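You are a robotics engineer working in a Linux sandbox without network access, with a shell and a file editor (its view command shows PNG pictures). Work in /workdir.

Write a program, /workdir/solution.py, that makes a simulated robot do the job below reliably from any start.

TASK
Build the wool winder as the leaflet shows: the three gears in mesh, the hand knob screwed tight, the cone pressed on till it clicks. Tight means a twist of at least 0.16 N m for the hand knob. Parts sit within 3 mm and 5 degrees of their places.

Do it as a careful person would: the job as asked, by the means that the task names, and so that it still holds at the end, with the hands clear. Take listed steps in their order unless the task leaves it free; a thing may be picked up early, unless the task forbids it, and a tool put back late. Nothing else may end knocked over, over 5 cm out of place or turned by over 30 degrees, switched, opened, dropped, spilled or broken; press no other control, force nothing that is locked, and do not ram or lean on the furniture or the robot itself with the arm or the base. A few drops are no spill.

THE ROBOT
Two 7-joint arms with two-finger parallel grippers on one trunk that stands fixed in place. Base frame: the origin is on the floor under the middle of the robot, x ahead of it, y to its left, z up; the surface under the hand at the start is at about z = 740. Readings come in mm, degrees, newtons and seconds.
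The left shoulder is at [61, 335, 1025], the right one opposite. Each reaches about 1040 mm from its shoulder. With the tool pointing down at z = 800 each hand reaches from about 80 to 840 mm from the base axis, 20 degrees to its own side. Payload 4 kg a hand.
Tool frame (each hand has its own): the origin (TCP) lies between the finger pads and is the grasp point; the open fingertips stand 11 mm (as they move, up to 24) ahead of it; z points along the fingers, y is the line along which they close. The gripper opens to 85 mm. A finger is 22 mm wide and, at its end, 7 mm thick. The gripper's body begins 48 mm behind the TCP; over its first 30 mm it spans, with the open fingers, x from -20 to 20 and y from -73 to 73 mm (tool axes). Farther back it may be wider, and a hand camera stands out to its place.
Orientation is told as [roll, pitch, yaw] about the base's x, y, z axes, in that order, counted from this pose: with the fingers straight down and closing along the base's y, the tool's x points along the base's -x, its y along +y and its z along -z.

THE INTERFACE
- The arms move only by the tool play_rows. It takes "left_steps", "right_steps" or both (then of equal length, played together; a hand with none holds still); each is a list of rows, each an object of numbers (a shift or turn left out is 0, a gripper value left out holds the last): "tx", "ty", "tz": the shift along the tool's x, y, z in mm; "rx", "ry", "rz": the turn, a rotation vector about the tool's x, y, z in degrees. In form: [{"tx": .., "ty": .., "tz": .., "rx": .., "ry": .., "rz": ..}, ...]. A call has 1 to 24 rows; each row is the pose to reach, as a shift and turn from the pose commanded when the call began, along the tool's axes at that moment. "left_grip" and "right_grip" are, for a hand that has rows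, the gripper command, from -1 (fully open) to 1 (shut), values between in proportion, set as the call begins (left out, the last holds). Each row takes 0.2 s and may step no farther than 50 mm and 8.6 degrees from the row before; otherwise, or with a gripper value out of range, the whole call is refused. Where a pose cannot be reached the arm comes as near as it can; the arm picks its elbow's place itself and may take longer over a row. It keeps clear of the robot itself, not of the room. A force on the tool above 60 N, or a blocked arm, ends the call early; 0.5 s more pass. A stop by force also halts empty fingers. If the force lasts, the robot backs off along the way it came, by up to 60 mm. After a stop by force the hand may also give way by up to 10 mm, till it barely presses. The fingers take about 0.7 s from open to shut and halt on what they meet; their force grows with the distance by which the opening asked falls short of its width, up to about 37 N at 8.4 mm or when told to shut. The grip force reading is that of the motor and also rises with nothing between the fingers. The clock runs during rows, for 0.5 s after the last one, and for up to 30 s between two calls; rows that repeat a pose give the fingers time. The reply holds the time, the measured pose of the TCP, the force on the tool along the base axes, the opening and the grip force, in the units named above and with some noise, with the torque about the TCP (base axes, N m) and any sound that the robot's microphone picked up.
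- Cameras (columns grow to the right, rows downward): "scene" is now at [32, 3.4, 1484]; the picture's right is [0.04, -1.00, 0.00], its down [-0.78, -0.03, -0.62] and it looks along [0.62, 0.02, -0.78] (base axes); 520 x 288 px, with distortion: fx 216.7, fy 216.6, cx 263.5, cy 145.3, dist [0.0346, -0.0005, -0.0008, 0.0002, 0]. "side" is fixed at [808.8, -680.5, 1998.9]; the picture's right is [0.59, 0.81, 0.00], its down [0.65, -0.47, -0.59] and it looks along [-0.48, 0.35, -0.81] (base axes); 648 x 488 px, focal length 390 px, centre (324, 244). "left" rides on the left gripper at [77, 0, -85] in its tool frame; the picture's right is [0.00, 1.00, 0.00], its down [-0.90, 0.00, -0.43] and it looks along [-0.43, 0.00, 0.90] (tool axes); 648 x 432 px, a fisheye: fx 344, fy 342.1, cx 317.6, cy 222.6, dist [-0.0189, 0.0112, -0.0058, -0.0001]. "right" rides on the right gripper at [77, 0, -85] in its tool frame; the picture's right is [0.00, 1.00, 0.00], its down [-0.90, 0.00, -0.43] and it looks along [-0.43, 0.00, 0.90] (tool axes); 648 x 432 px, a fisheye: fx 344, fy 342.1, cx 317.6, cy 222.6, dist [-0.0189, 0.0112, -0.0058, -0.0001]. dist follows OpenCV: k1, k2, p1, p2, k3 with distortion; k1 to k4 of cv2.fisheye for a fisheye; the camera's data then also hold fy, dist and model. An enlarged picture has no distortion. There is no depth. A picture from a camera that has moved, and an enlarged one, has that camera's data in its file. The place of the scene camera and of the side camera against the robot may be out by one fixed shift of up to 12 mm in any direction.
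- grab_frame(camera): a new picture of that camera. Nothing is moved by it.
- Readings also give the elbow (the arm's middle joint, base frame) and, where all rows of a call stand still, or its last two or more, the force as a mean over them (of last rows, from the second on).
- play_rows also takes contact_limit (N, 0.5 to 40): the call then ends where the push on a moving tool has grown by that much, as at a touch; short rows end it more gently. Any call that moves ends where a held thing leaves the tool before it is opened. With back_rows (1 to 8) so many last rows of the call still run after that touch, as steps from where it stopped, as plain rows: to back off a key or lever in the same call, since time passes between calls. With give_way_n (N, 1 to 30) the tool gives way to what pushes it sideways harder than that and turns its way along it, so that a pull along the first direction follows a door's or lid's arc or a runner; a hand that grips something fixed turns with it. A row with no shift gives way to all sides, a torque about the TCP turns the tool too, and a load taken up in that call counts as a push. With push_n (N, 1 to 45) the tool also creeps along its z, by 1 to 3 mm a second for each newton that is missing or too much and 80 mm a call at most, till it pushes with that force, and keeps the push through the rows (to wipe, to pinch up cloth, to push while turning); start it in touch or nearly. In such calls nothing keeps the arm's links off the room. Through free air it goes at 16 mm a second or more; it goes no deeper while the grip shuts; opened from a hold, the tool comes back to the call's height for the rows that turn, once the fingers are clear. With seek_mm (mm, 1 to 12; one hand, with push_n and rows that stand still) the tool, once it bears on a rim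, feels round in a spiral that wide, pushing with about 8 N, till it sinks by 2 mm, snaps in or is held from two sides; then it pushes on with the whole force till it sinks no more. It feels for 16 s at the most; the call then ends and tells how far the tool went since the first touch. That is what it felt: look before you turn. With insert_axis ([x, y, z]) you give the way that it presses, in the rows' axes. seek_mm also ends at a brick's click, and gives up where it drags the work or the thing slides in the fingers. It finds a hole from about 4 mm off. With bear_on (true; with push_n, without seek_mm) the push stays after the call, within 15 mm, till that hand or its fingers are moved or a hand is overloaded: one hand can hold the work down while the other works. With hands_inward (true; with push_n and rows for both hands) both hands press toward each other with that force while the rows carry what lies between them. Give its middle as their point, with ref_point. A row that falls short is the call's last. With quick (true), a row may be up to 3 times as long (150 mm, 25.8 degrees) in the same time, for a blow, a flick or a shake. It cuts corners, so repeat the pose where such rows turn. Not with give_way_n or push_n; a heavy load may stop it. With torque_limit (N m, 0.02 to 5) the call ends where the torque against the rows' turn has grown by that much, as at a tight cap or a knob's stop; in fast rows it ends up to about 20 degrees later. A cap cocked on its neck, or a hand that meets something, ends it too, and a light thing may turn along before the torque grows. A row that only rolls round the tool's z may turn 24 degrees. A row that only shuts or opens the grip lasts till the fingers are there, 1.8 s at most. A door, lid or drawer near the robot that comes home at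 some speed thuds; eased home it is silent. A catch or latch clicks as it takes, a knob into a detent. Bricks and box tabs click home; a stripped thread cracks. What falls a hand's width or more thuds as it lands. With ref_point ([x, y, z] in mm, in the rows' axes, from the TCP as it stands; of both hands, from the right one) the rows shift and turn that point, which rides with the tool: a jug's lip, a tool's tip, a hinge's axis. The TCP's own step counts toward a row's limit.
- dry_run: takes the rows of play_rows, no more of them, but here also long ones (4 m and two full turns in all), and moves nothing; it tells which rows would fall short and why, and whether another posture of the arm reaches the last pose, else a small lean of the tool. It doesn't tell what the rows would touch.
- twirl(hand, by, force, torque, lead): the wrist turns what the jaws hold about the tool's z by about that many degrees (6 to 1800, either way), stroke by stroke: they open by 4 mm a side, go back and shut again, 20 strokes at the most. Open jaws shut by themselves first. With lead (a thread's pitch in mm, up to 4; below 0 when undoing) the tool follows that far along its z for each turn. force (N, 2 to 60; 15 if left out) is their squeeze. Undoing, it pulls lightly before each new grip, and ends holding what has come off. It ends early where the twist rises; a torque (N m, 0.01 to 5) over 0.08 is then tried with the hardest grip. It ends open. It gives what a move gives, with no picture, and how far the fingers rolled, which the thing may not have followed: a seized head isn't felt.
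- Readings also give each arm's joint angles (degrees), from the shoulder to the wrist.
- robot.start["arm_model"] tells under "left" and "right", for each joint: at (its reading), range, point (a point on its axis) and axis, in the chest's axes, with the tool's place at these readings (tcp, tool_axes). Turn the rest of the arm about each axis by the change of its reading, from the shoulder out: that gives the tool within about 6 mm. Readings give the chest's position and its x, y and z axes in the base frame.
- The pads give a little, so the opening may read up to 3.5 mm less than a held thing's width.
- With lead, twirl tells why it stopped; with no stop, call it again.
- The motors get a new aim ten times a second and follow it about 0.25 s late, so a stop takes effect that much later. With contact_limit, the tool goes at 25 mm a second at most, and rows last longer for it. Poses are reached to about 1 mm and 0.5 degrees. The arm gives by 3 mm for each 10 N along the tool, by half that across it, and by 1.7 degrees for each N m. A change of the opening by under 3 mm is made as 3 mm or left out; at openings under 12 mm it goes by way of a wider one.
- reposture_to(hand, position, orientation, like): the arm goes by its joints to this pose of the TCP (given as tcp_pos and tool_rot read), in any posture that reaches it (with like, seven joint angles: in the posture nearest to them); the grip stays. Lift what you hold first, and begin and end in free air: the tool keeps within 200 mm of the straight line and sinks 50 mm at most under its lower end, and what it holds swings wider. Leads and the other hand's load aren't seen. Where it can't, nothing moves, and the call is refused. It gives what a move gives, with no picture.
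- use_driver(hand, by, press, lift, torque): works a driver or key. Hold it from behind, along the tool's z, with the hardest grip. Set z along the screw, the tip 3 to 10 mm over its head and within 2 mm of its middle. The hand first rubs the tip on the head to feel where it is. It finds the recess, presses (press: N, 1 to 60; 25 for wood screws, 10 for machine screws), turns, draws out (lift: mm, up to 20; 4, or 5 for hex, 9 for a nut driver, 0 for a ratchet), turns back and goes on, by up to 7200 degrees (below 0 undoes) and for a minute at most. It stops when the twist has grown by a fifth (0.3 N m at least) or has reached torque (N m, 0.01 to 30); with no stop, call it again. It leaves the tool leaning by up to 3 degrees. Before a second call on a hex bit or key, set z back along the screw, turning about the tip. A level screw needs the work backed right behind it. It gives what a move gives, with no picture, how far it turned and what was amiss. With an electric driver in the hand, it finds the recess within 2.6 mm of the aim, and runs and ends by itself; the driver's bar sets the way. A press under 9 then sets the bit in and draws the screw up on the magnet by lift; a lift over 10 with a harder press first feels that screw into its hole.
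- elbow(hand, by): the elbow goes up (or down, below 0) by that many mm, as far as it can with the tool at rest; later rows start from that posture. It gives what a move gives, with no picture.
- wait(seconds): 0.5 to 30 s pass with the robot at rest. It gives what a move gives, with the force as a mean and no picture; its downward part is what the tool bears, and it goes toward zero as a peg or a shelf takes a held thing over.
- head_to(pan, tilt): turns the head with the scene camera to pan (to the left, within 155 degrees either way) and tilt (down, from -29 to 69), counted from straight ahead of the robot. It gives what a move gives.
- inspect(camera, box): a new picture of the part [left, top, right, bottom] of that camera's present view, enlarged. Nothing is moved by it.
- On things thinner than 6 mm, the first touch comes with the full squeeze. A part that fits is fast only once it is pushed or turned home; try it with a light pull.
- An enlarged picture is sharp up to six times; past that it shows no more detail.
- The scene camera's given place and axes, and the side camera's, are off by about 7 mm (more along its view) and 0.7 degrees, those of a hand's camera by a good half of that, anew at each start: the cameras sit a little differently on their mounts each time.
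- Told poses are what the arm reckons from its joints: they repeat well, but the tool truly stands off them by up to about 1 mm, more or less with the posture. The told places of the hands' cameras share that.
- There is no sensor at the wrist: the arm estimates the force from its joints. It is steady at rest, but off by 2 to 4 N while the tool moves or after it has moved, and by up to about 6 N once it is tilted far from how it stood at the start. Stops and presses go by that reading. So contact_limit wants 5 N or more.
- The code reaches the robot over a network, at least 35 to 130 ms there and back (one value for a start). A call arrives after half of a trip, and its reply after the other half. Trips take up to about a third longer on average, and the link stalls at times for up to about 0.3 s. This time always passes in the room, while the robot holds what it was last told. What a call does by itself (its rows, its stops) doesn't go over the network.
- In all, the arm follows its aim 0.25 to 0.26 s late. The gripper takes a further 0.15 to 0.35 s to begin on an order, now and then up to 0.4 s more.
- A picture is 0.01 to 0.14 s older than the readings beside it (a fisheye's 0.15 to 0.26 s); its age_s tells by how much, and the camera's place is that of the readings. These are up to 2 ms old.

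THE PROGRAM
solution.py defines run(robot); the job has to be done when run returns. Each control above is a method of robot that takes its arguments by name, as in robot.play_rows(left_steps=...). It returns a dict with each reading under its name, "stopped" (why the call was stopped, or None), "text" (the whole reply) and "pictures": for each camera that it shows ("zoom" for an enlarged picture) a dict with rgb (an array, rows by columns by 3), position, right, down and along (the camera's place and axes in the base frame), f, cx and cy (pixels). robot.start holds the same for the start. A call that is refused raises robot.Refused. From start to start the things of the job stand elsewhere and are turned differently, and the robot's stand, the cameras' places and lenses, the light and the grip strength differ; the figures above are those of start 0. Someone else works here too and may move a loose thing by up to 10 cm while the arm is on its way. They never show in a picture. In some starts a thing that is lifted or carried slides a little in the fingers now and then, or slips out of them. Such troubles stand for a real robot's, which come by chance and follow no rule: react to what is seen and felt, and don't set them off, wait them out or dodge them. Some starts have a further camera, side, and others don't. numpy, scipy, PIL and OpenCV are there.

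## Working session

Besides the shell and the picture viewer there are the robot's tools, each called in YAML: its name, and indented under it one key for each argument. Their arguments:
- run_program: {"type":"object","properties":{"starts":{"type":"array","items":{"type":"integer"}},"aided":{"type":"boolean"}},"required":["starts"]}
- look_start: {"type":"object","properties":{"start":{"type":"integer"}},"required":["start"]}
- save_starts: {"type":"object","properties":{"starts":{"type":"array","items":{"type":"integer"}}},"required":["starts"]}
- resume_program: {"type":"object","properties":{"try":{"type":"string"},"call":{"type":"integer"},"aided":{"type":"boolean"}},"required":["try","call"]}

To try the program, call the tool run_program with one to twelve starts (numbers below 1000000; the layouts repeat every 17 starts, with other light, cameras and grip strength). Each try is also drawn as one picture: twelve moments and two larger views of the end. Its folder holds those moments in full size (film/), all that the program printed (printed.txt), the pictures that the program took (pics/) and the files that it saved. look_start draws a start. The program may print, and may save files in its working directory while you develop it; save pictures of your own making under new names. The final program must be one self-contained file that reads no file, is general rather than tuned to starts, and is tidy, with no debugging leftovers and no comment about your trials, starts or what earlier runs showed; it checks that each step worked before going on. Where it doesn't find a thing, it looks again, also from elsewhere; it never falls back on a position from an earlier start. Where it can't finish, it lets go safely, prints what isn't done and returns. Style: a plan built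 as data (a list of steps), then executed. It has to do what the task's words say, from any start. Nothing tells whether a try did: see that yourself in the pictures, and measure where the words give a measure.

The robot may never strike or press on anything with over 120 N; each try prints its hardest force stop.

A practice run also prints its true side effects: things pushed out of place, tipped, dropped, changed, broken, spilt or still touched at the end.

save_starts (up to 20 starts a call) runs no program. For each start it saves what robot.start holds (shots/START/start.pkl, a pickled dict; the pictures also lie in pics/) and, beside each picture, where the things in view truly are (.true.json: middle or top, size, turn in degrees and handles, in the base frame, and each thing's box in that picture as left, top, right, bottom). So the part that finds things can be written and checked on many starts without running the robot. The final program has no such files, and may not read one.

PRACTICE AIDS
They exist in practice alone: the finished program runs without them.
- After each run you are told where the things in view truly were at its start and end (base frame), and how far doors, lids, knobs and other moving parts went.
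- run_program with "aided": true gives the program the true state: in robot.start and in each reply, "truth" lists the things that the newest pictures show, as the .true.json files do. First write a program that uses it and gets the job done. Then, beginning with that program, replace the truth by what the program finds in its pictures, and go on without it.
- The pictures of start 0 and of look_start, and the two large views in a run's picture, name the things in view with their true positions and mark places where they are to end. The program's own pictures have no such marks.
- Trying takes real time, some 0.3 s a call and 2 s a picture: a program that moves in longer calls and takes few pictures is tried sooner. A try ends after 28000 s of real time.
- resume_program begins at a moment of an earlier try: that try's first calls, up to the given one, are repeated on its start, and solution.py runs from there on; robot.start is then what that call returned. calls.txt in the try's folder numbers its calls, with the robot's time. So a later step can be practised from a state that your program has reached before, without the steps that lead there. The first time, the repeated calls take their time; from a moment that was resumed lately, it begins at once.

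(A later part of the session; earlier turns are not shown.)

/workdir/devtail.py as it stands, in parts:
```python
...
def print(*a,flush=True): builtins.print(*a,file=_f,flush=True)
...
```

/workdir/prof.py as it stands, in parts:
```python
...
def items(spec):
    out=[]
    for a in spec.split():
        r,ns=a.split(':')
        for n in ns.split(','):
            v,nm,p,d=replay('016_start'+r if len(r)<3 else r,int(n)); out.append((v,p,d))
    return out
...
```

View /workdir/v/ends029.png

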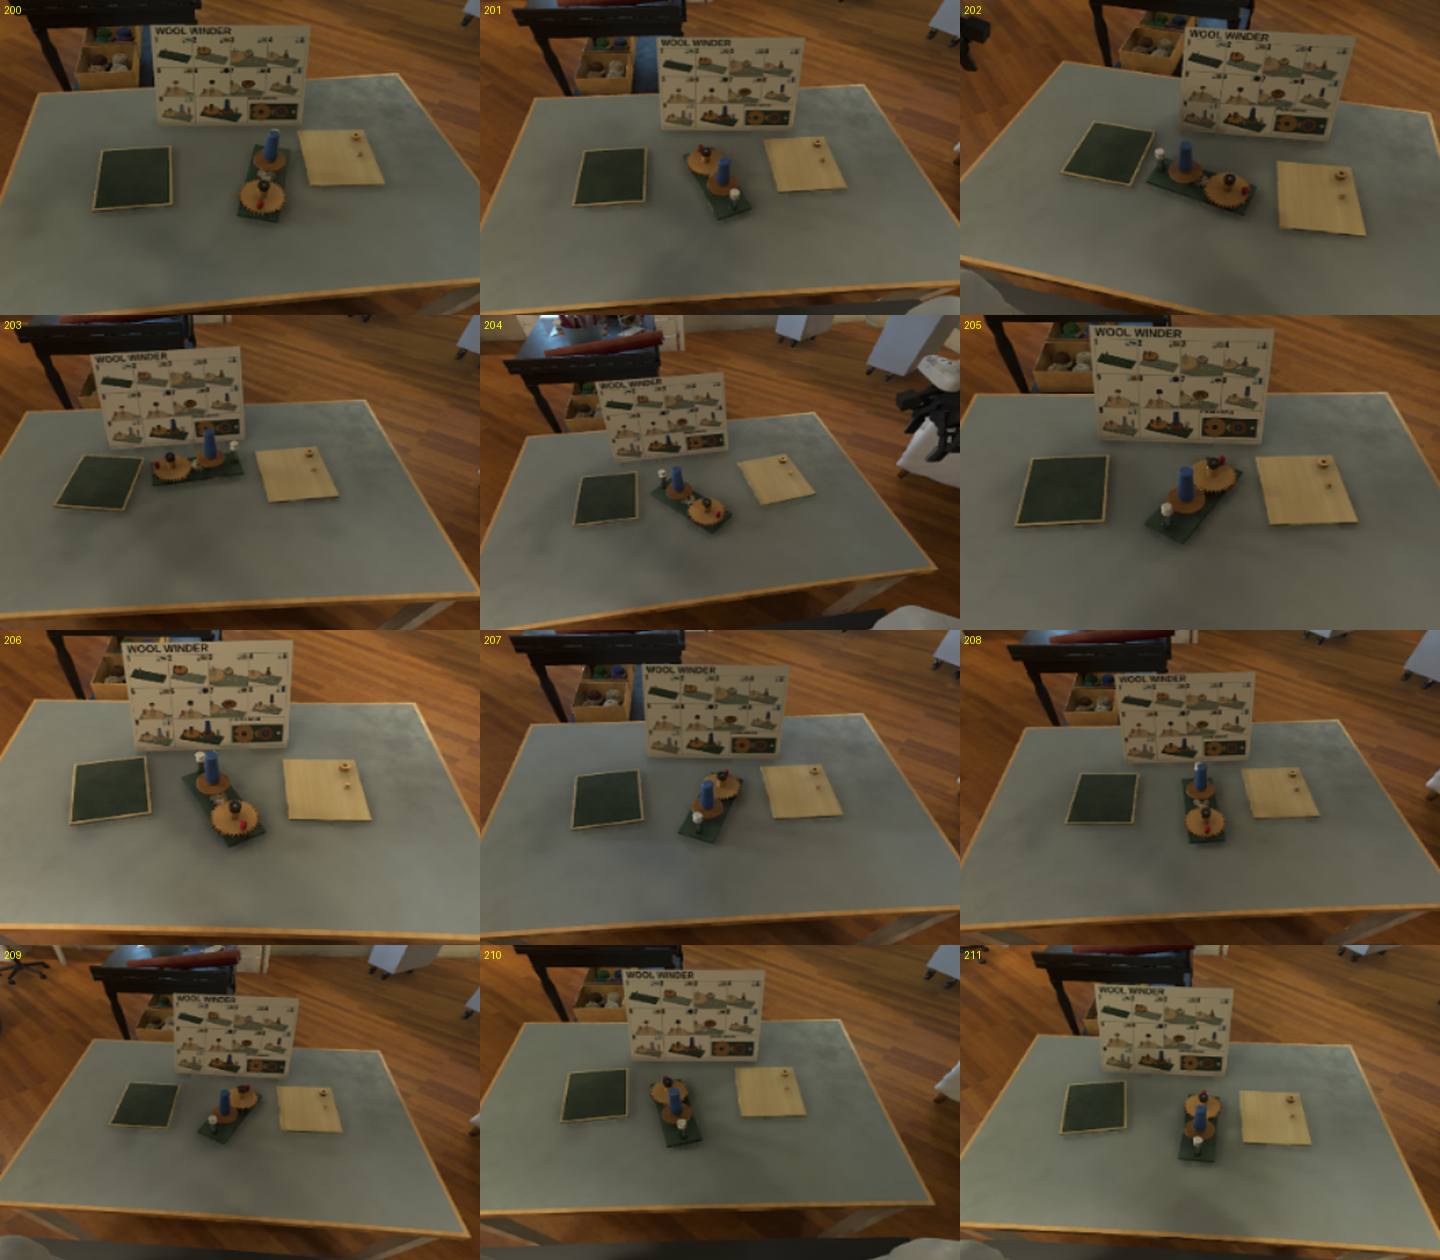

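```bash
cd /workdir && sed -n 1155,1175p solution.py; for s in 202 209; do echo == $s; cat runs/029_start$s/printed.txt; done; ls runs/029_start209/film runs/029_start202/film; ls runs/029_start202/pics/*.png | tail -22; ls runs/029_start209/pics/*.png | sed -n 1,200p | tr '\n' ' ' | sed 's#runs/029_start209/pics/##g'
```

```text
    def back_off(self, by):
        return self.line(self.aim.shifted(-by * self.aim.axis), pace=15)

    def set_gap(self, gap):
        self.play([self.aim] * 3, grip=gap)

    def twirl(self, **arguments):
        reply = self.link.call("twirl", hand=self.side, **arguments)
        self.aim = self.pose
        return reply["stopped"] or ""

    def settle(self):
        """Keeps the reckoned aim near the place where the tool came to rest."""
        share = 0.25 if self.off(self.aim) < 1.6 else 1.0
        error = self.aim.inverse() * self.pose
        self.aim = self.aim * Pose(error.p * share, turn(turn_of(error.R) * share))

    def camera_at(self, tool):
        """The wide camera as it would stand at a pose of the tool."""
        view = copy.copy(self.blank)
        view.camera = tool * self.lens * self.mount
== 202
crank gear: in place
idler gear: in place
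spindle gear: in place
thrust ring: in place
hand knob: in place
platter: in place
winding cone: in place
yarn guide: the right hand was stopped on its way: stopped in row 17 (right hand): the held thing left the tool; the commanded pose is now the measured one
yarn guide: in place
== 209
crank gear: in place
idler gear: in place
spindle gear: it has slipped out of the fingers
spindle gear: in place
thrust ring: in place
hand knob: in place
platter: in place
winding cone: in place
yarn guide: in place
runs/029_start202/film:
00_0s.png
01_28s.png
02_52s.png
03_90s.png
04_118s.png
05_156s.png
06_196s.png
07_246s.png
08_309s.png
09_516s.png
10_643s.png
11_785s.png

runs/029_start209/film:
00_0s.png
01_27s.png
02_51s.png
03_80s.png
04_109s.png
05_140s.png
06_179s.png
07_226s.png
08_283s.png
09_373s.png
10_552s.png
11_669s.png
runs/029_start202/pics/235_zoom.png
runs/029_start202/pics/238_zoom.png
runs/029_start202/pics/242_zoom.png
runs/029_start202/pics/245_zoom.png
runs/029_start202/pics/269_zoom.png
runs/029_start202/pics/278_zoom.png
runs/029_start202/pics/281_zoom.png
runs/029_start202/pics/284_zoom.png
runs/029_start202/pics/287_zoom.png
runs/029_start202/pics/294_zoom.png
runs/029_start202/pics/296_zoom.png
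runs/029_start202/pics/299_zoom.png
runs/029_start202/pics/302_zoom.png
runs/029_start202/pics/306_right.png
runs/029_start202/pics/309_zoom.png
runs/029_start202/pics/311_zoom.png
runs/029_start202/pics/314_zoom.png
runs/029_start202/pics/317_zoom.png
runs/029_start202/pics/320_zoom.png
runs/029_start202/pics/321_zoom.png
runs/029_start202/pics/324_zoom.png
runs/029_start202/pics/338_zoom.png
000_left.png 000_right.png 000_scene.png 000_side.png 006_left.png 013_right.png 017_scene.png 018_zoom.png 019_zoom.png 023_zoom.png 026_zoom.png 028_zoom.png 031_zoom.png 038_zoom.png 041_zoom.png 043_zoom.png 046_zoom.png 049_zoom.png 057_zoom.png 060_zoom.png 063_zoom.png 070_zoom.png 072_zoom.png 076_zoom.png 079_zoom.png 085_zoom.png 088_zoom.png 092_zoom.png 094_zoom.png 095_zoom.png 099_zoom.png 106_zoom.png 108_zoom.png 112_zoom.png 115_zoom.png 118_zoom.png 119_zoom.png 122_zoom.png 127_zoom.png 130_zoom.png 133_zoom.png 139_left.png 140_zoom.png 142_zoom.png 145_zoom.png 149_zoom.png 151_zoom.png 152_zoom.png 155_zoom.png 161_zoom.png 167_zoom.png 170_zoom.png 173_zoom.png 175_zoom.png 176_zoom.png 180_zoom.png 185_zoom.png 187_zoom.png 191_zoom.png 194_zoom.png 196_zoom.png 197_zoom.png 200_zoom.png 202_zoom.png 219_zoom.png 221_zoom.png 224_zoom.png 227_zoom.png 229_zoom.png 230_zoom.png 233_zoom.png 239_zoom.png 244_zoom.png 247_zoom.png 252_zoom.png 256_zoom.png 257_zoom.png 260_zoom.png 275_zoom.png 280_zoom.png 283_zoom.png 286_zoom.png 290_zoom.png 291_zoom.png 294_zoom.png 299_zoom.png 
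```

```bash
cd /workdir && grep -h -i "twist" runs/*/log.txt runs/*/printed.txt 2>/dev/null | sed -E 's/^[ 0-9.]+//' | grep -o -i ".\{0,80\}twist.\{0,110\}" | sed -E 's/[0-9]+ degrees/N degrees/g; s/^[^a-zA-Z]*//' | sort | uniq -c | sort -rn | head -30; for s in $(seq 200 211); do echo -n "$s: "; grep twirl runs/029_start$s/calls.txt | awk '{printf "%s ", $1}'; echo; done
```

```text
      2 stopped: the twist at the wrist rose to the torque asked for 
      1 twirl the twist at the wrist rose to the torque asked for [0.99 1.06 1.9 ] [-1.1, 0.1, 0.2] [0.08, -0.17, 0.02] 41.2 ['finger
      1 s rolled: 244.0', 'strokes: 4', 'stopped: the twist at the wrist rose to the torque asked for']
      1 c384 t1095 twirl the twist at the wrist rose to the torque asked for -8.61 [ 0.14 -0.35 -8.61] 0.23 41.1 349.0 
      1 c315 t773 twirl the twist at the wrist rose to the torque asked for 2.7 41.3 630.0 
      1 c296 t804 twirl the twist at the wrist rose to the torque asked for -1.34 [-1.22 -1.06 -1.34] 0.42 41.2 344.0 
      1 c284 t674 twirl the twist at the wrist rose to the torque asked for -1.29 40.0 450.0 
      1 c279 t799 twirl the twist at the wrist rose to the torque asked for -0.88 [-1.25 -0.01 -0.88] 0.75 41.2 341.0 
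      1 c271 t795 twirl the twist at the wrist rose to the torque asked for 0.58 [ 0.44 -0.82  0.58] 0.44 41.6 351.0 
      1 c262 t735 twirl the twist at the wrist rose to the torque asked for -0.13 [ 0.51  0.07 -0.13] 0.74 41.2 340.0 
      1 c261 t751 twirl the twist at the wrist rose to the torque asked for 0.86 [-0.27 -1.75  0.86] 0.61 41.0 334.0 
      1 c260 t716 twirl the twist at the wrist rose to the torque asked for 0.18 [ 0.68 -1.57  0.18] 0.19 41.2 350.0 
      1 c254 t694 twirl the twist at the wrist rose to the torque asked for 1.48 [ 0.02 -1.51  1.48] 0.75 41.2 350.0 
      1 c250 t702 twirl the twist at the wrist rose to the torque asked for 0.49 [-1.29  0.6   0.49] 0.75 41.3 356.0 
      1 c244 t713 twirl the twist at the wrist rose to the torque asked for 0.01 [-0.53 -0.2   0.01] 0.55 40.7 339.0 
      1 c241 t650 twirl the twist at the wrist rose to the torque asked for -0.29 [-0.29 -0.38 -0.29] 0.23 41.3 342.0 
      1 c232 t637 twirl the twist at the wrist rose to the torque asked for 0.12 [1.79 0.34 0.12] 0.17 41.2 354.0 
      1 c231 t653 twirl the twist at the wrist rose to the torque asked for -3.49 [ 0.54 -2.16 -3.49] 0.51 40.7 355.0 
      1 c220 t650 twirl the twist at the wrist rose to the torque asked for -0.8 [-0.5   1.29 -0.8 ] 0.41 41.1 365.0 
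      1 c216 t640 twirl the twist at the wrist rose to the torque asked for -1.63 [ 0.1   0.28 -1.63] 0.27 41.3 345.0 
      1 c215 t623 twirl the twist at the wrist rose to the torque asked for 1.52 [-0.21 -0.95  1.52] 0.34 41.3 351.0 
      1 c215 t623 twirl the twist at the wrist rose to the torque asked for 0.15 [0.58 1.04 0.15] 0.43 40.8 340.0 
      1 c215 t610 twirl the twist at the wrist rose to the torque asked for -5.6 [-0.08 -0.06 -5.6 ] 0.07 41.6 349.0 
      1 c211 t634 twirl the twist at the wrist rose to the torque asked for 0.43 [-0.36  1.1   0.43] 0.47 41.2 356.0 
      1 c211 t586 twirl the twist at the wrist rose to the torque asked for -0.66 [-1.79  0.03 -0.66] 0.08 40.5 361.0 
      1 c210 t658 twirl the twist at the wrist rose to the torque asked for -0.33 [-0.05 -0.66 -0.33] 0.39 41.2 342.0 
      1 c209 t603 twirl the twist at the wrist rose to the torque asked for -0.12 [-0.7  -0.66 -0.12] 0.94 42.0 360.0 
      1 c207 t635 twirl the twist at the wrist rose to the torque asked for 2.75 [0.58 0.31 2.75] 0.78 40.9 333.0 
      1 c207 t601 twirl the twist at the wrist rose to the torque asked for 1.04 [-1.04 -1.47  1.04] 0.66 41.7 335.0 
      1 c206 t616 twirl the twist at the wrist rose to the torque asked for -5.39 [-0.22 -1.25 -5.39] 0.5 41.5 340.0 
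200: 163 165 167 169 
201: 162 164 166 168 
202: 160 162 164 166 
203: 185 187 189 191 
204: 162 164 166 168 
205: 170 172 174 176 
206: 158 160 162 164 
207: 160 162 164 166 
208: 169 171 173 175 
209: 171 173 175 177 
210: 158 160 162 164 
211: 171 173 175 177 
```

```bash
cd /workdir && python3 - <<'E'
from PIL import Image, ImageDraw
L=[('202','294_zoom'),('202','299_zoom'),('202','302_zoom'),('202','306_right'),('202','309_zoom'),('202','311_zoom'),
   ('209','130_zoom'),('209','133_zoom'),('209','139_left'),('209','140_zoom'),('209','142_zoom'),('209','145_zoom')]
M=Image.new('RGB',(480*3,330*4))
for i,(s,n) in enumerate(L):
    im=Image.open(f'runs/029_start{s}/pics/{n}.png').convert('RGB'); im.thumbnail((480,330))
    ImageDraw.Draw(im).text((4,4),s+' '+n,fill='yellow'); M.paste(im,(480*(i%3),330*(i//3)))
M.save('v/slips029.png')
E
```

```text
(no output)
```

View /workdir/v/slips029.png

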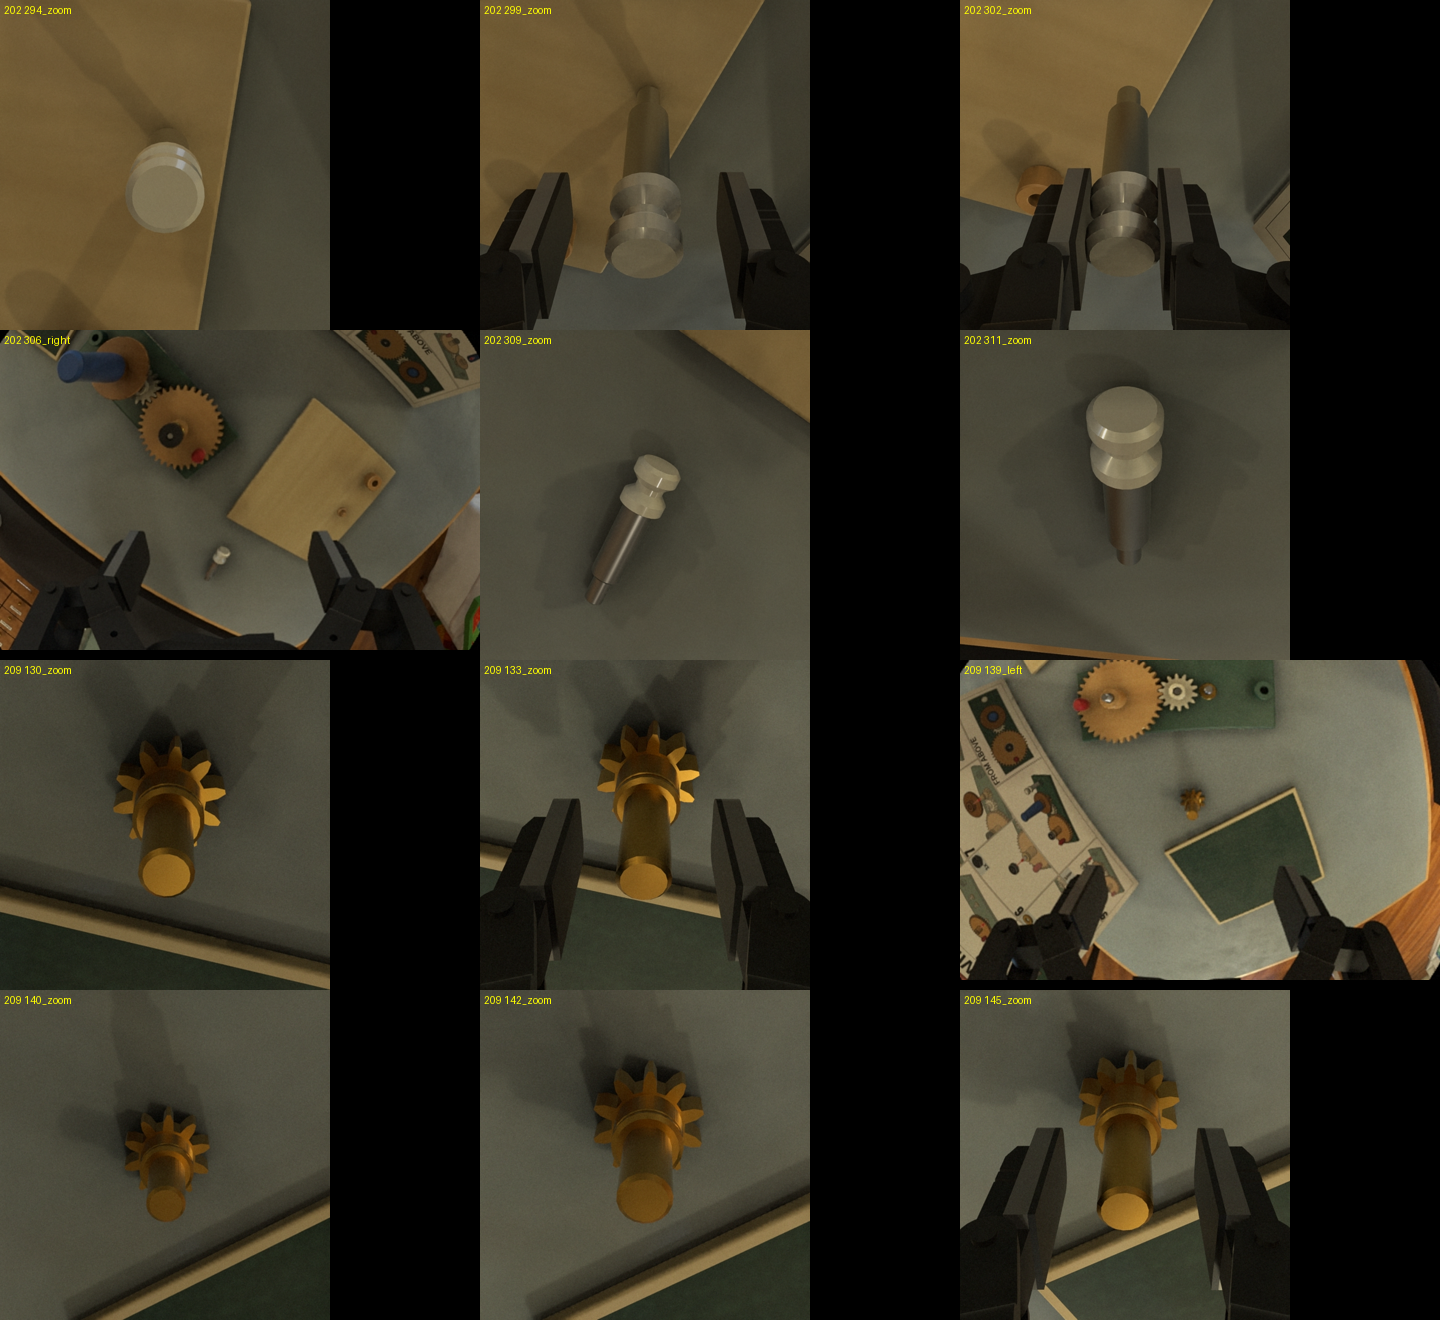

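```bash
cd /workdir && grep -h " twirl " runs/*/log.txt | sed -E 's/.* twirl //; s/ ?-?[0-9\[].*//' | sort | uniq -c | sort -rn | head; sed -n 236,295p runs/029_start202/calls.txt | awk '{printf "%s:%s:%s  ", $1,$2,$4}'; echo; python3 - <<'E'
from PIL import Image, ImageDraw
import glob
fs=sorted(glob.glob('/workdir/runs/029_start202/pics/*.png'))[-19:-10]
print(fs)
M=Image.new('RGB',(480*3,330*3))
for i,f in enumerate(fs):
    im=Image.open(f).convert('RGB'); im.thumbnail((480,330))
    ImageDraw.Draw(im).text((4,4),f.split('/')[-1],fill='yellow'); M.paste(im,(480*(i%3),330*(i//3)))
M.save('/workdir/v/slip202.png')
E
```

```text
    286 
     98 the twist at the wrist rose to the torque asked for
      2 the grip shut on nothing
236:664.1:play_rows  237:664.2:inspect  238:666.0:play_rows  239:669.1:play_rows  240:669.2:inspect  241:671.6:play_rows  242:673.4:play_rows  243:673.5:inspect  244:679.3:play_rows  245:679.4:inspect  246:681.0:play_rows  247:683.9:play_rows  248:685.0:play_rows  249:686.6:play_rows  250:688.2:play_rows  251:690.3:play_rows  252:690.4:inspect  253:694.0:play_rows  254:694.1:inspect  255:696.0:play_rows  256:699.1:play_rows  257:699.2:inspect  258:701.7:play_rows  259:703.5:play_rows  260:703.5:inspect  261:707.9:play_rows  262:709.5:play_rows  263:712.2:play_rows  264:712.3:grab_frame  265:716.0:play_rows  266:716.1:inspect  267:720.2:play_rows  268:720.3:inspect  269:722.1:play_rows  270:725.4:play_rows  271:725.5:inspect  272:727.8:play_rows  273:729.6:play_rows  274:729.7:inspect  275:734.7:play_rows  276:735.9:play_rows  277:736.0:inspect  278:736.5:inspect  279:738.4:play_rows  280:739.8:play_rows  281:739.9:inspect  282:741.8:play_rows  283:747.6:play_rows  284:749.0:play_rows  285:751.0:play_rows  286:752.3:play_rows  287:754.3:play_rows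  288:755.7:play_rows  289:759.2:play_rows  290:768.7:reposture_to  291:773.4:play_rows  292:775.6:play_rows  293:780.2:play_rows  294:780.3:inspect  295:785.4:play_rows  
['/workdir/runs/029_start202/pics/245_zoom.png', '/workdir/runs/029_start202/pics/269_zoom.png', '/workdir/runs/029_start202/pics/278_zoom.png', '/workdir/runs/029_start202/pics/281_zoom.png', '/workdir/runs/029_start202/pics/284_zoom.png', '/workdir/runs/029_start202/pics/287_zoom.png', '/workdir/runs/029_start202/pics/294_zoom.png', '/workdir/runs/029_start202/pics/296_zoom.png', '/workdir/runs/029_start202/pics/299_zoom.png']
```

run_program:
  starts: [212,213,214,215,216,217,218,219,220,221,222,223]

```text
start 212: the program ran to its end; ended at 675 s after 246 calls; force stops 0; side effects: none; picture: runs/030_start212/film.png
truly, at the start (base frame, mm): winder base middle [529.0, 71.0, 779.0], turned -166.0 degrees; large crank gear middle [629.0, 314.0, 769.0], turned -173.0 degrees; idler gear middle [498.0, 385.0, 760.0], turned -106.0 degrees; spindle gear middle [537.0, 261.0, 778.0], turned -78.0 degrees; thrust ring middle [588.0, -292.0, 757.0], turned -97.0 degrees; platter middle [654.0, -204.0, 758.0], turned -97.0 degrees; yarn guide middle [657.0, -305.0, 790.0], turned -97.0 degrees; hand knob middle [430.0, -234.0, 748.0], turned -108.0 degrees; winding cone middle [526.0, -200.0, 764.0], turned 141.0 degrees; winder parts board middle [595.0, -237.0, 752.0], turned -97.0 degrees; gear board middle [596.0, 319.0, 744.0], turned -78.0 degrees
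truly, at the end (base frame, mm): winder base middle [529.0, 71.0, 779.0], turned -166.0 degrees; large crank gear middle [595.0, 88.0, 777.0], turned -166.0 degrees; idler gear middle [523.0, 70.0, 768.0], turned -128.0 degrees; spindle gear middle [488.0, 61.0, 786.0], turned -94.0 degrees; thrust ring middle [596.0, 88.0, 800.0], turned -68.0 degrees; platter middle [488.0, 61.0, 795.0], turned -74.0 degrees; yarn guide middle [423.0, 45.0, 797.0], turned -9.0 degrees; hand knob middle [595.0, 88.0, 812.0], turned -79.0 degrees; winding cone middle [488.0, 61.0, 850.0], turned -35.0 degrees; gear board middle [596.0, 319.0, 744.0], turned -78.0 degrees
crank gear: in place
idler gear: in place
spindle gear: in place
thrust ring: in place
hand knob: in place
platter: in place
winding cone: in place
yarn guide: in place

start 213: the program ran to its end; ended at 665 s after 247 calls; force stops 0; side effects: none; picture: runs/030_start213/film.png
truly, at the start (base frame, mm): winder base middle [580.0, 9.0, 779.0], turned -1.0 degrees; large crank gear middle [640.0, 421.0, 769.0], turned -85.0 degrees; idler gear middle [495.0, 453.0, 760.0], turned -20.0 degrees; spindle gear middle [526.0, 273.0, 778.0], turned -13.0 degrees; thrust ring middle [600.0, -234.0, 757.0], turned -96.0 degrees; platter middle [621.0, -142.0, 758.0], turned 106.0 degrees; yarn guide middle [538.0, -262.0, 789.0], turned -69.0 degrees; hand knob middle [434.0, -226.0, 748.0], turned 8.0 degrees; winding cone middle [420.0, -122.0, 756.0], turned 114.0 degrees; winder parts board middle [606.0, -179.0, 752.0], turned -96.0 degrees; gear board middle [590.0, 354.0, 744.0], turned -94.0 degrees
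truly, at the end (base frame, mm): winder base middle [579.0, 9.0, 779.0], turned -1.0 degrees; large crank gear middle [511.0, 10.0, 777.0], turned -1.0 degrees; idler gear middle [586.0, 9.0, 768.0], turned -65.0 degrees; spindle gear middle [623.0, 8.0, 786.0], turned -39.0 degrees; thrust ring middle [511.0, 10.0, 800.0], turned -67.0 degrees; platter middle [623.0, 8.0, 795.0], turned 119.0 degrees; yarn guide middle [689.0, 7.0, 797.0], turned -160.0 degrees; hand knob middle [511.0, 10.0, 812.0], turned 10.0 degrees; winding cone middle [623.0, 8.0, 850.0], turned -76.0 degrees; gear board middle [590.0, 354.0, 744.0], turned -94.0 degrees
crank gear: in place
idler gear: in place
spindle gear: in place
thrust ring: in place
hand knob: in place
platter: in place
winding cone: in place
yarn guide: in place

start 214: the program ran to its end; ended at 830 s after 314 calls; force stops 0; side effects: none; picture: runs/030_start214/film.png
truly, at the start (base frame, mm): winder base middle [672.0, -59.0, 779.0], turned 107.0 degrees; large crank gear middle [588.0, -273.0, 769.0], turned 92.0 degrees; idler gear middle [730.0, -350.0, 760.0], turned 90.0 degrees; spindle gear middle [730.0, -260.0, 778.0], turned 90.0 degrees; thrust ring middle [666.0, 291.0, 757.0], turned 87.0 degrees; platter middle [594.0, 168.0, 758.0], turned 131.0 degrees; yarn guide middle [758.0, 323.0, 789.0], turned -84.0 degrees; hand knob middle [814.0, 270.0, 748.0], turned 76.0 degrees; winding cone middle [738.0, 211.0, 764.0], turned -62.0 degrees; wool winder leaflet middle [396.0, -88.0, 873.0], turned 93.0 degrees; winder parts board middle [663.0, 236.0, 752.0], turned 87.0 degrees; gear board middle [660.0, -305.0, 744.0], turned 90.0 degrees
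truly, at the end (base frame, mm): winder base middle [672.0, -59.0, 779.0], turned 107.0 degrees; large crank gear middle [692.0, -124.0, 777.0], turned 94.0 degrees; idler gear middle [670.0, -52.0, 768.0], turned 125.0 degrees; spindle gear middle [659.0, -18.0, 786.0], turned 101.0 degrees; platter middle [659.0, -18.0, 795.0], turned 137.0 degrees; yarn guide middle [639.0, 46.0, 797.0], turned 53.0 degrees; hand knob middle [692.0, -124.0, 812.0], turned -86.0 degrees; winding cone middle [659.0, -18.0, 850.0], turned 105.0 degrees
crank gear: in place
idler gear: in place
spindle gear: in place
thrust ring: in place
hand knob: in place
platter: in place
winding cone: in place
yarn guide: the left hand was stopped on its way: stopped in row 5 (left hand): the held thing left the tool; the commanded pose is now the measured one
yarn guide: it has slipped out of the fingers
yarn guide: in place

start 215: the program ran to its end; ended at 740 s after 282 calls; force stops 0; side effects: none; picture: runs/030_start215/film.png
truly, at the start (base frame, mm): winder base middle [571.0, 87.0, 779.0], turned -47.0 degrees; large crank gear middle [623.0, 425.0, 769.0], turned 97.0 degrees; idler gear middle [510.0, 421.0, 760.0], turned 131.0 degrees; spindle gear middle [502.0, 267.0, 778.0], turned -119.0 degrees; thrust ring middle [587.0, -238.0, 757.0], turned -94.0 degrees; platter middle [594.0, -143.0, 758.0], turned 110.0 degrees; yarn guide middle [687.0, -260.0, 789.0], turned -116.0 degrees; hand knob middle [493.0, -255.0, 756.0], turned -133.0 degrees; winding cone middle [454.0, -155.0, 760.0], turned -118.0 degrees; gear board middle [580.0, 350.0, 744.0], turned -93.0 degrees; winder parts board middle [591.0, -183.0, 752.0], turned -94.0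 degrees; wool winder leaflet middle [844.0, 139.0, 873.0], turned -83.0 degrees
truly, at the end (base frame, mm): winder base middle [571.0, 87.0, 779.0], turned -47.0 degrees; large crank gear middle [525.0, 137.0, 777.0], turned -56.0 degrees; idler gear middle [576.0, 82.0, 768.0], turned 169.0 degrees; spindle gear middle [600.0, 56.0, 786.0], turned -115.0 degrees; thrust ring middle [525.0, 137.0, 800.0], turned -58.0 degrees; platter middle [600.0, 56.0, 795.0], turned 123.0 degrees; yarn guide middle [646.0, 7.0, 797.0], turned -91.0 degrees; hand knob middle [525.0, 137.0, 812.0], turned -103.0 degrees; winding cone middle [600.0, 56.0, 850.0], turned 68.0 degrees; gear board middle [580.0, 350.0, 744.0], turned -93.0 degrees
crank gear: in place
idler gear: in place
spindle gear: in place
thrust ring: in place
hand knob: in place
platter: in place
winding cone: it has slipped out of the fingers
winding cone: in place
yarn guide: it has slipped out of the fingers
yarn guide: in place

start 216: the program ran to its end; ended at 709 s after 256 calls; force stops 0; side effects: none; picture: runs/030_start216/film.png
truly, at the start (base frame, mm): winder base middle [542.0, -18.0, 779.0], turned 59.0 degrees; large crank gear middle [608.0, 324.0, 769.0], turned -32.0 degrees; idler gear middle [488.0, 308.0, 760.0], turned -96.0 degrees; spindle gear middle [613.0, 111.0, 759.0], turned -168.0 degrees; thrust ring middle [593.0, -332.0, 757.0], turned -94.0 degrees; platter middle [655.0, -241.0, 758.0], turned -94.0 degrees; yarn guide middle [637.0, -349.0, 789.0], turned -130.0 degrees; hand knob middle [461.0, -350.0, 748.0], turned -41.0 degrees; winding cone middle [433.0, -295.0, 756.0], turned 45.0 degrees; winder parts board middle [597.0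, -277.0, 752.0], turned -94.0 degrees; gear board middle [582.0, 250.0, 744.0], turned -86.0 degrees; wool winder leaflet middle [825.0, 81.0, 873.0], turned -90.0 degrees
truly, at the end (base frame, mm): winder base middle [542.0, -18.0, 779.0], turned 59.0 degrees; large crank gear middle [507.0, -75.0, 777.0], turned 59.0 degrees; idler gear middle [546.0, -12.0, 768.0], turned -109.0 degrees; spindle gear middle [565.0, 19.0, 786.0], turned 166.0 degrees; platter middle [565.0, 19.0, 795.0], turned -74.0 degrees; yarn guide middle [599.0, 76.0, 797.0], turned -131.0 degrees; hand knob middle [507.0, -76.0, 812.0], turned -27.0 degrees; winding cone middle [565.0, 19.0, 850.0], turned -135.0 degrees
crank gear: in place
idler gear: in place
spindle gear: in place
thrust ring: in place
hand knob: in place
platter: in place
winding cone: in place
yarn guide: in place

start 217: the program ran to its end; ended at 648 s after 240 calls; force stops 0; side effects: none; picture: runs/030_start217/film.png
truly, at the start (base frame, mm): winder base middle [569.0, -167.0, 779.0], turned -18.0 degrees; large crank gear middle [677.0, 222.0, 769.0], turned -169.0 degrees; idler gear middle [557.0, 242.0, 760.0], turned -63.0 degrees; spindle gear middle [619.0, 84.0, 778.0], turned 39.0 degrees; thrust ring middle [638.0, -435.0, 757.0], turned -95.0 degrees; platter middle [700.0, -345.0, 758.0], turned -95.0 degrees; yarn guide middle [707.0, -446.0, 790.0], turned -95.0 degrees; hand knob middle [545.0, -382.0, 756.0], turned -166.0 degrees; winding cone middle [586.0, -330.0, 793.0], turned -95.0 degrees; winder parts board middle [642.0, -380.0, 752.0], turned -95.0 degrees; gear board middle [621.0, 165.0, 744.0], turned -90.0 degrees
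truly, at the end (base frame, mm): winder base middle [569.0, -168.0, 779.0], turned -18.0 degrees; large crank gear middle [505.0, -147.0, 777.0], turned -19.0 degrees; idler gear middle [576.0, -170.0, 768.0], turned -134.0 degrees; spindle gear middle [610.0, -181.0, 786.0], turned 17.0 degrees; thrust ring middle [505.0, -146.0, 800.0], turned -54.0 degrees; platter middle [610.0, -181.0, 795.0], turned -65.0 degrees; yarn guide middle [673.0, -202.0, 797.0], turned -69.0 degrees; hand knob middle [505.0, -146.0, 812.0], turned -140.0 degrees; winding cone middle [610.0, -181.0, 850.0], turned -83.0 degrees
crank gear: in place
idler gear: in place
spindle gear: in place
thrust ring: in place
hand knob: in place
platter: in place
winding cone: in place
yarn guide: in place

start 218: the program ran to its end; ended at 695 s after 255 calls; force stops 0; side effects: none; picture: runs/030_start218/film.png
truly, at the start (base frame, mm): winder base middle [535.0, -64.0, 779.0], turned -162.0 degrees; large crank gear middle [654.0, 305.0, 769.0], turned 13.0 degrees; idler gear middle [481.0, 269.0, 760.0], turned -110.0 degrees; spindle gear middle [511.0, 180.0, 778.0], turned -89.0 degrees; thrust ring middle [590.0, -380.0, 757.0], turned -90.0 degrees; platter middle [659.0, -225.0, 757.0], turned 47.0 degrees; yarn guide middle [486.0, -462.0, 750.0], turned -15.0 degrees; hand knob middle [418.0, -338.0, 748.0], turned 4.0 degrees; winding cone middle [507.0, -255.0, 764.0], turned 89.0 degrees; winder parts board middle [590.0, -325.0, 752.0], turned -90.0 degrees; gear board middle [580.0, 226.0, 744.0], turned -89.0 degrees
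truly, at the end (base frame, mm): winder base middle [535.0, -63.0, 779.0], turned -161.0 degrees; large crank gear middle [600.0, -42.0, 777.0], turned -162.0 degrees; idler gear middle [528.0, -65.0, 768.0], turned -147.0 degrees; spindle gear middle [495.0, -77.0, 786.0], turned -128.0 degrees; thrust ring middle [599.0, -42.0, 800.0], turned -60.0 degrees; platter middle [495.0, -77.0, 795.0], turned 68.0 degrees; yarn guide middle [431.0, -98.0, 797.0], turned 174.0 degrees; hand knob middle [600.0, -42.0, 812.0], turned -10.0 degrees; winding cone middle [495.0, -77.0, 850.0], turned -68.0 degrees; winder parts board middle [590.0, -325.0, 752.0], turned -90.0 degrees
crank gear: in place
idler gear: in place
spindle gear: in place
thrust ring: in place
hand knob: in place
platter: in place
winding cone: in place
yarn guide: in place

start 219: the program ran to its end; ended at 673 s after 253 calls; force stops 0; side effects: none; picture: runs/030_start219/film.png
truly, at the start (base frame, mm): winder base middle [523.0, 97.0, 779.0], turned 80.0 degrees; large crank gear middle [652.0, 445.0, 769.0], turned -40.0 degrees; idler gear middle [485.0, 451.0, 760.0], turned 107.0 degrees; spindle gear middle [513.0, 284.0, 778.0], turned -164.0 degrees; thrust ring middle [565.0, -242.0, 757.0], turned -83.0 degrees; platter middle [608.0, -141.0, 758.0], turned -83.0 degrees; yarn guide middle [614.0, -244.0, 789.0], turned 148.0 degrees; hand knob middle [514.0, -273.0, 756.0], turned -40.0 degrees; winding cone middle [498.0, -157.0, 764.0], turned -40.0 degrees; gear board middle [584.0, 359.0, 744.0], turned -90.0 degrees; winder parts board middle [558.0, -187.0, 752.0], turned -83.0 degrees; wool winder leaflet middle [842.0, 10.0, 873.0], turned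 -82.0 degrees
truly, at the end (base frame, mm): winder base middle [523.0, 97.0, 779.0], turned 80.0 degrees; large crank gear middle [511.0, 30.0, 777.0], turned 80.0 degrees; idler gear middle [524.0, 103.0, 768.0], turned 68.0 degrees; spindle gear middle [530.0, 139.0, 786.0], turned -172.0 degrees; thrust ring middle [511.0, 30.0, 800.0], turned -78.0 degrees; platter middle [531.0, 139.0, 795.0], turned -58.0 degrees; yarn guide middle [543.0, 205.0, 797.0], turned 123.0 degrees; hand knob middle [511.0, 30.0, 812.0], turned -35.0 degrees; winding cone middle [530.0, 139.0, 850.0], turned 143.0 degrees; gear board middle [584.0, 359.0, 744.0], turned -90.0 degrees
crank gear: in place
idler gear: in place
spindle gear: in place
thrust ring: in place
hand knob: in place
platter: in place
winding cone: in place
yarn guide: in place

start 220: the program ran to its end; ended at 695 s after 260 calls; force stops 0; side effects: none; picture: runs/030_start220/film.png
truly, at the start (base frame, mm): winder base middle [734.0, 43.0, 779.0], turned -82.0 degrees; large crank gear middle [738.0, 302.0, 769.0], turned 126.0 degrees; idler gear middle [605.0, 340.0, 760.0], turned 79.0 degrees; spindle gear middle [608.0, 241.0, 778.0], turned -19.0 degrees; thrust ring middle [705.0, -290.0, 757.0], turned -86.0 degrees; platter middle [729.0, -196.0, 758.0], turned 105.0 degrees; yarn guide middle [747.0, -323.0, 789.0], turned -6.0 degrees; hand knob middle [527.0, -236.0, 748.0], turned 123.0 degrees; winding cone middle [638.0, -194.0, 793.0], turned -86.0 degrees; winder parts board middle [701.0, -235.0, 752.0], turned -86.0 degrees
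truly, at the end (base frame, mm): winder base middle [734.0, 43.0, 779.0], turned -82.0 degrees; large crank gear middle [725.0, 111.0, 777.0], turned -83.0 degrees; idler gear middle [735.0, 36.0, 768.0], turned 112.0 degrees; spindle gear middle [740.0, 1.0, 786.0], turned -84.0 degrees; thrust ring middle [726.0, 111.0, 800.0], turned 10.0 degrees; platter middle [739.0, 0.0, 795.0], turned 37.0 degrees; yarn guide middle [749.0, -66.0, 797.0], turned 63.0 degrees; hand knob middle [725.0, 111.0, 812.0], turned 176.0 degrees; winding cone middle [740.0, 1.0, 850.0], turned -109.0 degrees
crank gear: in place
idler gear: in place
spindle gear: in place
thrust ring: in place
hand knob: in place
platter: in place
winding cone: in place
yarn guide: in place

start 221: the program ran to its end; ended at 690 s after 254 calls; force stops 0; side effects: none; picture: runs/030_start221/film.png
truly, at the start (base frame, mm): winder base middle [567.0, -51.0, 779.0], turned 41.0 degrees; large crank gear middle [701.0, 245.0, 769.0], turned 144.0 degrees; idler gear middle [555.0, 306.0, 759.0], turned 108.0 degrees; spindle gear middle [586.0, 195.0, 778.0], turned 18.0 degrees; thrust ring middle [655.0, -406.0, 757.0], turned -84.0 degrees; platter middle [650.0, -288.0, 758.0], turned 22.0 degrees; yarn guide middle [725.0, -404.0, 790.0], turned -84.0 degrees; hand knob middle [475.0, -365.0, 748.0], turned 139.0 degrees; winding cone middle [510.0, -284.0, 760.0], turned 85.0 degrees; winder parts board middle [649.0, -351.0, 752.0], turned -84.0 degrees; gear board middle [640.0, 205.0, 744.0], turned -90.0 degrees
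truly, at the end (base frame, mm): winder base middle [567.0, -51.0, 779.0], turned 41.0 degrees; large crank gear middle [516.0, -96.0, 777.0], turned 41.0 degrees; idler gear middle [573.0, -47.0, 768.0], turned 54.0 degrees; spindle gear middle [600.0, -23.0, 786.0], turned 6.0 degrees; thrust ring middle [516.0, -96.0, 800.0], turned -43.0 degrees; platter middle [600.0, -23.0, 795.0], turned 52.0 degrees; yarn guide middle [650.0, 21.0, 797.0], turned 48.0 degrees; hand knob middle [516.0, -96.0, 812.0], turned 167.0 degrees; winding cone middle [600.0, -23.0, 850.0], turned 129.0 degrees
crank gear: in place
idler gear: in place
spindle gear: in place
thrust ring: in place
hand knob: in place
platter: in place
winding cone: in place
yarn guide: in place

start 222: the program ran to its end; ended at 706 s after 277 calls; force stops 0; side effects: none; picture: runs/030_start222/film.png
truly, at the start (base frame, mm): winder base middle [562.0, -38.0, 779.0], turned 146.0 degrees; large crank gear middle [689.0, 298.0, 769.0], turned -106.0 degrees; idler gear middle [481.0, 358.0, 759.0], turned 82.0 degrees; spindle gear middle [544.0, 116.0, 770.0], turned 80.0 degrees; thrust ring middle [592.0, -341.0, 757.0], turned -89.0 degrees; platter middle [645.0, -245.0, 758.0], turned -89.0 degrees; yarn guide middle [664.0, -316.0, 789.0], turned -55.0 degrees; hand knob middle [429.0, -291.0, 748.0], turned 137.0 degrees; winding cone middle [536.0, -272.0, 764.0], turned -150.0 degrees; winder parts board middle [591.0, -286.0, 752.0], turned -89.0 degrees; gear board middle [595.0, 262.0, 744.0], turned -87.0 degrees
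truly, at the end (base frame, mm): winder base middle [562.0, -38.0, 779.0], turned 146.0 degrees; large crank gear middle [619.0, -76.0, 777.0], turned 146.0 degrees; idler gear middle [557.0, -34.0, 768.0], turned 30.0 degrees; spindle gear middle [527.0, -13.0, 786.0], turned 73.0 degrees; platter middle [527.0, -13.0, 795.0], turned -64.0 degrees; yarn guide middle [472.0, 24.0, 797.0], turned 62.0 degrees; hand knob middle [619.0, -76.0, 812.0], turned 133.0 degrees; winding cone middle [527.0, -13.0, 850.0], turned -98.0 degrees
crank gear: in place
idler gear: in place
spindle gear: in place
thrust ring: it has slipped out of the fingers
thrust ring: in place
hand knob: in place
platter: in place
winding cone: in place
yarn guide: in place

start 223: the program ran to its end; ended at 712 s after 261 calls; force stops 0; side effects: none; picture: runs/030_start223/film.png
truly, at the start (base frame, mm): winder base middle [580.0, 30.0, 779.0], turned 29.0 degrees; large crank gear middle [664.0, 338.0, 769.0], turned -78.0 degrees; idler gear middle [563.0, 331.0, 760.0], turned -10.0 degrees; spindle gear middle [605.0, 214.0, 778.0], turned 152.0 degrees; thrust ring middle [640.0, -280.0, 757.0], turned -90.0 degrees; platter middle [696.0, -163.0, 758.0], turned -132.0 degrees; yarn guide middle [697.0, -377.0, 750.0], turned -51.0 degrees; hand knob middle [485.0, -253.0, 748.0], turned 148.0 degrees; winding cone middle [554.0, -195.0, 764.0], turned 42.0 degrees; winder parts board middle [640.0, -225.0, 752.0], turned -90.0 degrees; gear board middle [629.0, 310.0, 744.0], turned -78.0 degrees
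truly, at the end (base frame, mm): winder base middle [580.0, 30.0, 779.0], turned 29.0 degrees; large crank gear middle [520.0, -4.0, 777.0], turned 29.0 degrees; idler gear middle [586.0, 33.0, 768.0], turned -35.0 degrees; spindle gear middle [618.0, 50.0, 786.0], turned 133.0 degrees; thrust ring middle [520.0, -3.0, 800.0], turned -128.0 degrees; platter middle [618.0, 50.0, 795.0], turned -123.0 degrees; yarn guide middle [676.0, 83.0, 797.0], turned -142.0 degrees; hand knob middle [520.0, -3.0, 812.0], turned 164.0 degrees; winding cone middle [618.0, 50.0, 850.0], turned -45.0 degrees
crank gear: in place
idler gear: in place
spindle gear: in place
thrust ring: in place
hand knob: in place
platter: in place
winding cone: in place
yarn guide: in place
```

```bash
cd /workdir && cat > /tmp/chk.py <<'E'
import numpy as np
D={
212:((529,71,-166),[(595,88,777),(523,70,768),(488,61,786),(595,88,812),(488,61,795),(488,61,850),(423,45,797)]),
213:((579,9,-1),[(511,10,777),(586,9,768),(623,8,786),(511,10,812),(623,8,795),(623,8,850),(689,7,797)]),
214:((672,-59,107),[(692,-124,777),(670,-52,768),(659,-18,786),(692,-124,812),(659,-18,795),(659,-18,850),(639,46,797)]),
215:((571,87,-47),[(525,137,777),(576,82,768),(600,56,786),(525,137,812),(600,56,795),(600,56,850),(646,7,797)]),
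216:((542,-18,59),[(507,-75,777),(546,-12,768),(565,19,786),(507,-76,812),(565,19,795),(565,19,850),(599,76,797)]),
217:((569,-168,-18),[(505,-147,777),(576,-170,768),(610,-181,786),(505,-146,812),(610,-181,795),(610,-181,850),(673,-202,797)]),
218:((535,-63,-161),[(600,-42,777),(528,-65,768),(495,-77,786),(600,-42,812),(495,-77,795),(495,-77,850),(431,-98,797)]),
219:((523,97,80),[(511,30,777),(524,103,768),(530,139,786),(511,30,812),(531,139,795),(530,139,850),(543,205,797)]),
220:((734,43,-82),[(725,111,777),(735,36,768),(740,1,786),(725,111,812),(739,0,795),(740,1,850),(749,-66,797)]),
221:((567,-51,41),[(516,-96,777),(573,-47,768),(600,-23,786),(516,-96,812),(600,-23,795),(600,-23,850),(650,21,797)]),
222:((562,-38,146),[(619,-76,777),(557,-34,768),(527,-13,786),(619,-76,812),(527,-13,795),(527,-13,850),(472,24,797)]),
223:((580,30,29),[(520,-4,777),(586,33,768),(618,50,786),(520,-3,812),(618,50,795),(618,50,850),(676,83,797)])}
X=[-67.5,7.5,43.5,-67.5,43.5,43.5,110.5];Z=[777,768,786,812,795,850,797]
for s,((x,y,a),P) in D.items():
    c,n=np.cos(np.radians(a)),np.sin(np.radians(a))
    print(s,[round(float(np.linalg.norm(np.array(p)-[x+c*u,y+n*u,z])),1) for p,u,z in zip(P,X,Z)])
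E
python3 /tmp/chk.py; python3 - <<'E'
from PIL import Image, ImageDraw
import glob
M=Image.new('RGB',(480*3,315*4))
for i,s in enumerate(range(212,224)):
    im=Image.open(sorted(glob.glob(f'runs/030_start{s}/film/*.png'))[-1]).convert('RGB')
    w,h=im.size
    im=im.crop((int(w*.25),int(h*.15),int(w*.8),int(h*.8))).resize((480,315),Image.LANCZOS)
    ImageDraw.Draw(im).text((4,4),str(s),fill='yellow'); M.paste(im,(480*(i%3),315*(i//3)))
M.save('v/ends030.png')
for s in (214,215):
    fs=sorted(glob.glob(f'runs/030_start{s}/pics/*_zoom.png'))[12:]
    n=len(fs); print(s,n)
    M=Image.new('RGB',(160*11,160*((n+10)//11)))
    for i,f in enumerate(fs):
        im=Image.open(f).convert('RGB'); im.thumbnail((160,160))
        ImageDraw.Draw(im).text((2,2),f.split('/')[-1][:3],fill='yellow'); M.paste(im,(160*(i%11),160*(i//11)))
    M.save(f'v/all{s}.png')
E
grep -h VERDICT runs/02[567]*/log.txt runs/02[567]*/printed.txt | head -5; cat devtail.py | sed -n 1,200p | grep -n -i "verdict" 
```

```text
212 [0.8, 1.5, 1.3, 0.8, 1.3, 1.3, 1.4]
213 [0.5, 0.5, 0.6, 0.5, 0.6, 0.6, 0.5]
214 [0.5, 0.3, 0.7, 0.5, 0.7, 0.7, 1.0]
215 [0.6, 0.5, 1.1, 0.6, 1.1, 1.1, 0.9]
216 [0.9, 0.5, 0.7, 0.3, 0.7, 0.7, 0.7]
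217 [0.2, 0.3, 0.6, 1.2, 0.6, 0.6, 1.1]
218 [1.5, 0.5, 1.1, 1.5, 1.1, 1.1, 1.1]
219 [0.6, 1.4, 1.0, 0.6, 1.0, 1.0, 1.2]
220 [1.2, 0.4, 1.1, 1.2, 1.1, 1.1, 0.6]
221 [0.7, 1.0, 0.6, 0.7, 0.6, 0.6, 0.6]
222 [1.1, 1.2, 1.3, 1.1, 1.3, 1.3, 1.6]
223 [1.6, 0.8, 1.1, 1.0, 1.1, 1.1, 0.9]
214 75
215 70
VERDICT {'crank gear': np.float64(0.4), 'idler gear': np.float64(0.7), 'spindle gear': np.float64(1.2), 'thrust ring': np.float64(1.3), 'hand knob': np.float64(1.2), 'platter': np.float64(1.5), 'winding cone': np.float64(1.1), 'yarn guide': np.float64(1.6)}
VERDICT {'crank gear': np.float64(1.2), 'idler gear': np.float64(0.6), 'spindle gear': np.float64(0.8), 'thrust ring': np.float64(1.3), 'hand knob': np.float64(1.2), 'platter': np.float64(0.6), 'winding cone': np.float64(0.6), 'yarn guide': np.float64(1.2)}
VERDICT {'crank gear': np.float64(0.7), 'idler gear': np.float64(1.1), 'spindle gear': np.float64(0.8), 'thrust ring': np.float64(0.9), 'hand knob': np.float64(0.7), 'platter': np.float64(0.6), 'winding cone': np.float64(0.6), 'yarn guide': np.float64(0.8)}
VERDICT {'crank gear': np.float64(1.0), 'idler gear': np.float64(0.8), 'spindle gear': np.float64(0.5), 'thrust ring': np.float64(0.6), 'hand knob': np.float64(1.0), 'platter': np.float64(0.1), 'winding cone': np.float64(0.1), 'yarn guide': np.float64(0.9)}
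VERDICT {'crank gear': np.float64(0.6), 'idler gear': np.float64(1.0), 'spindle gear': np.float64(0.9), 'thrust ring': np.float64(0.8), 'hand knob': np.float64(0.6), 'platter': np.float64(0.7), 'winding cone': np.float64(0.7), 'yarn guide': np.float64(1.3)}
74:        builtins.print('VERDICT',[(n,round(x)) for n,x in e.items() if x>2.9] or 'ok'); print('VERDICT',{n:round(x,1) for n,x in e.items()})
76:    L=[l[:110] for l in open('log.txt').read().splitlines() if l[0:1] not in '# ' and not l.endswith('in place') and 'VERDICT' not in l]
```

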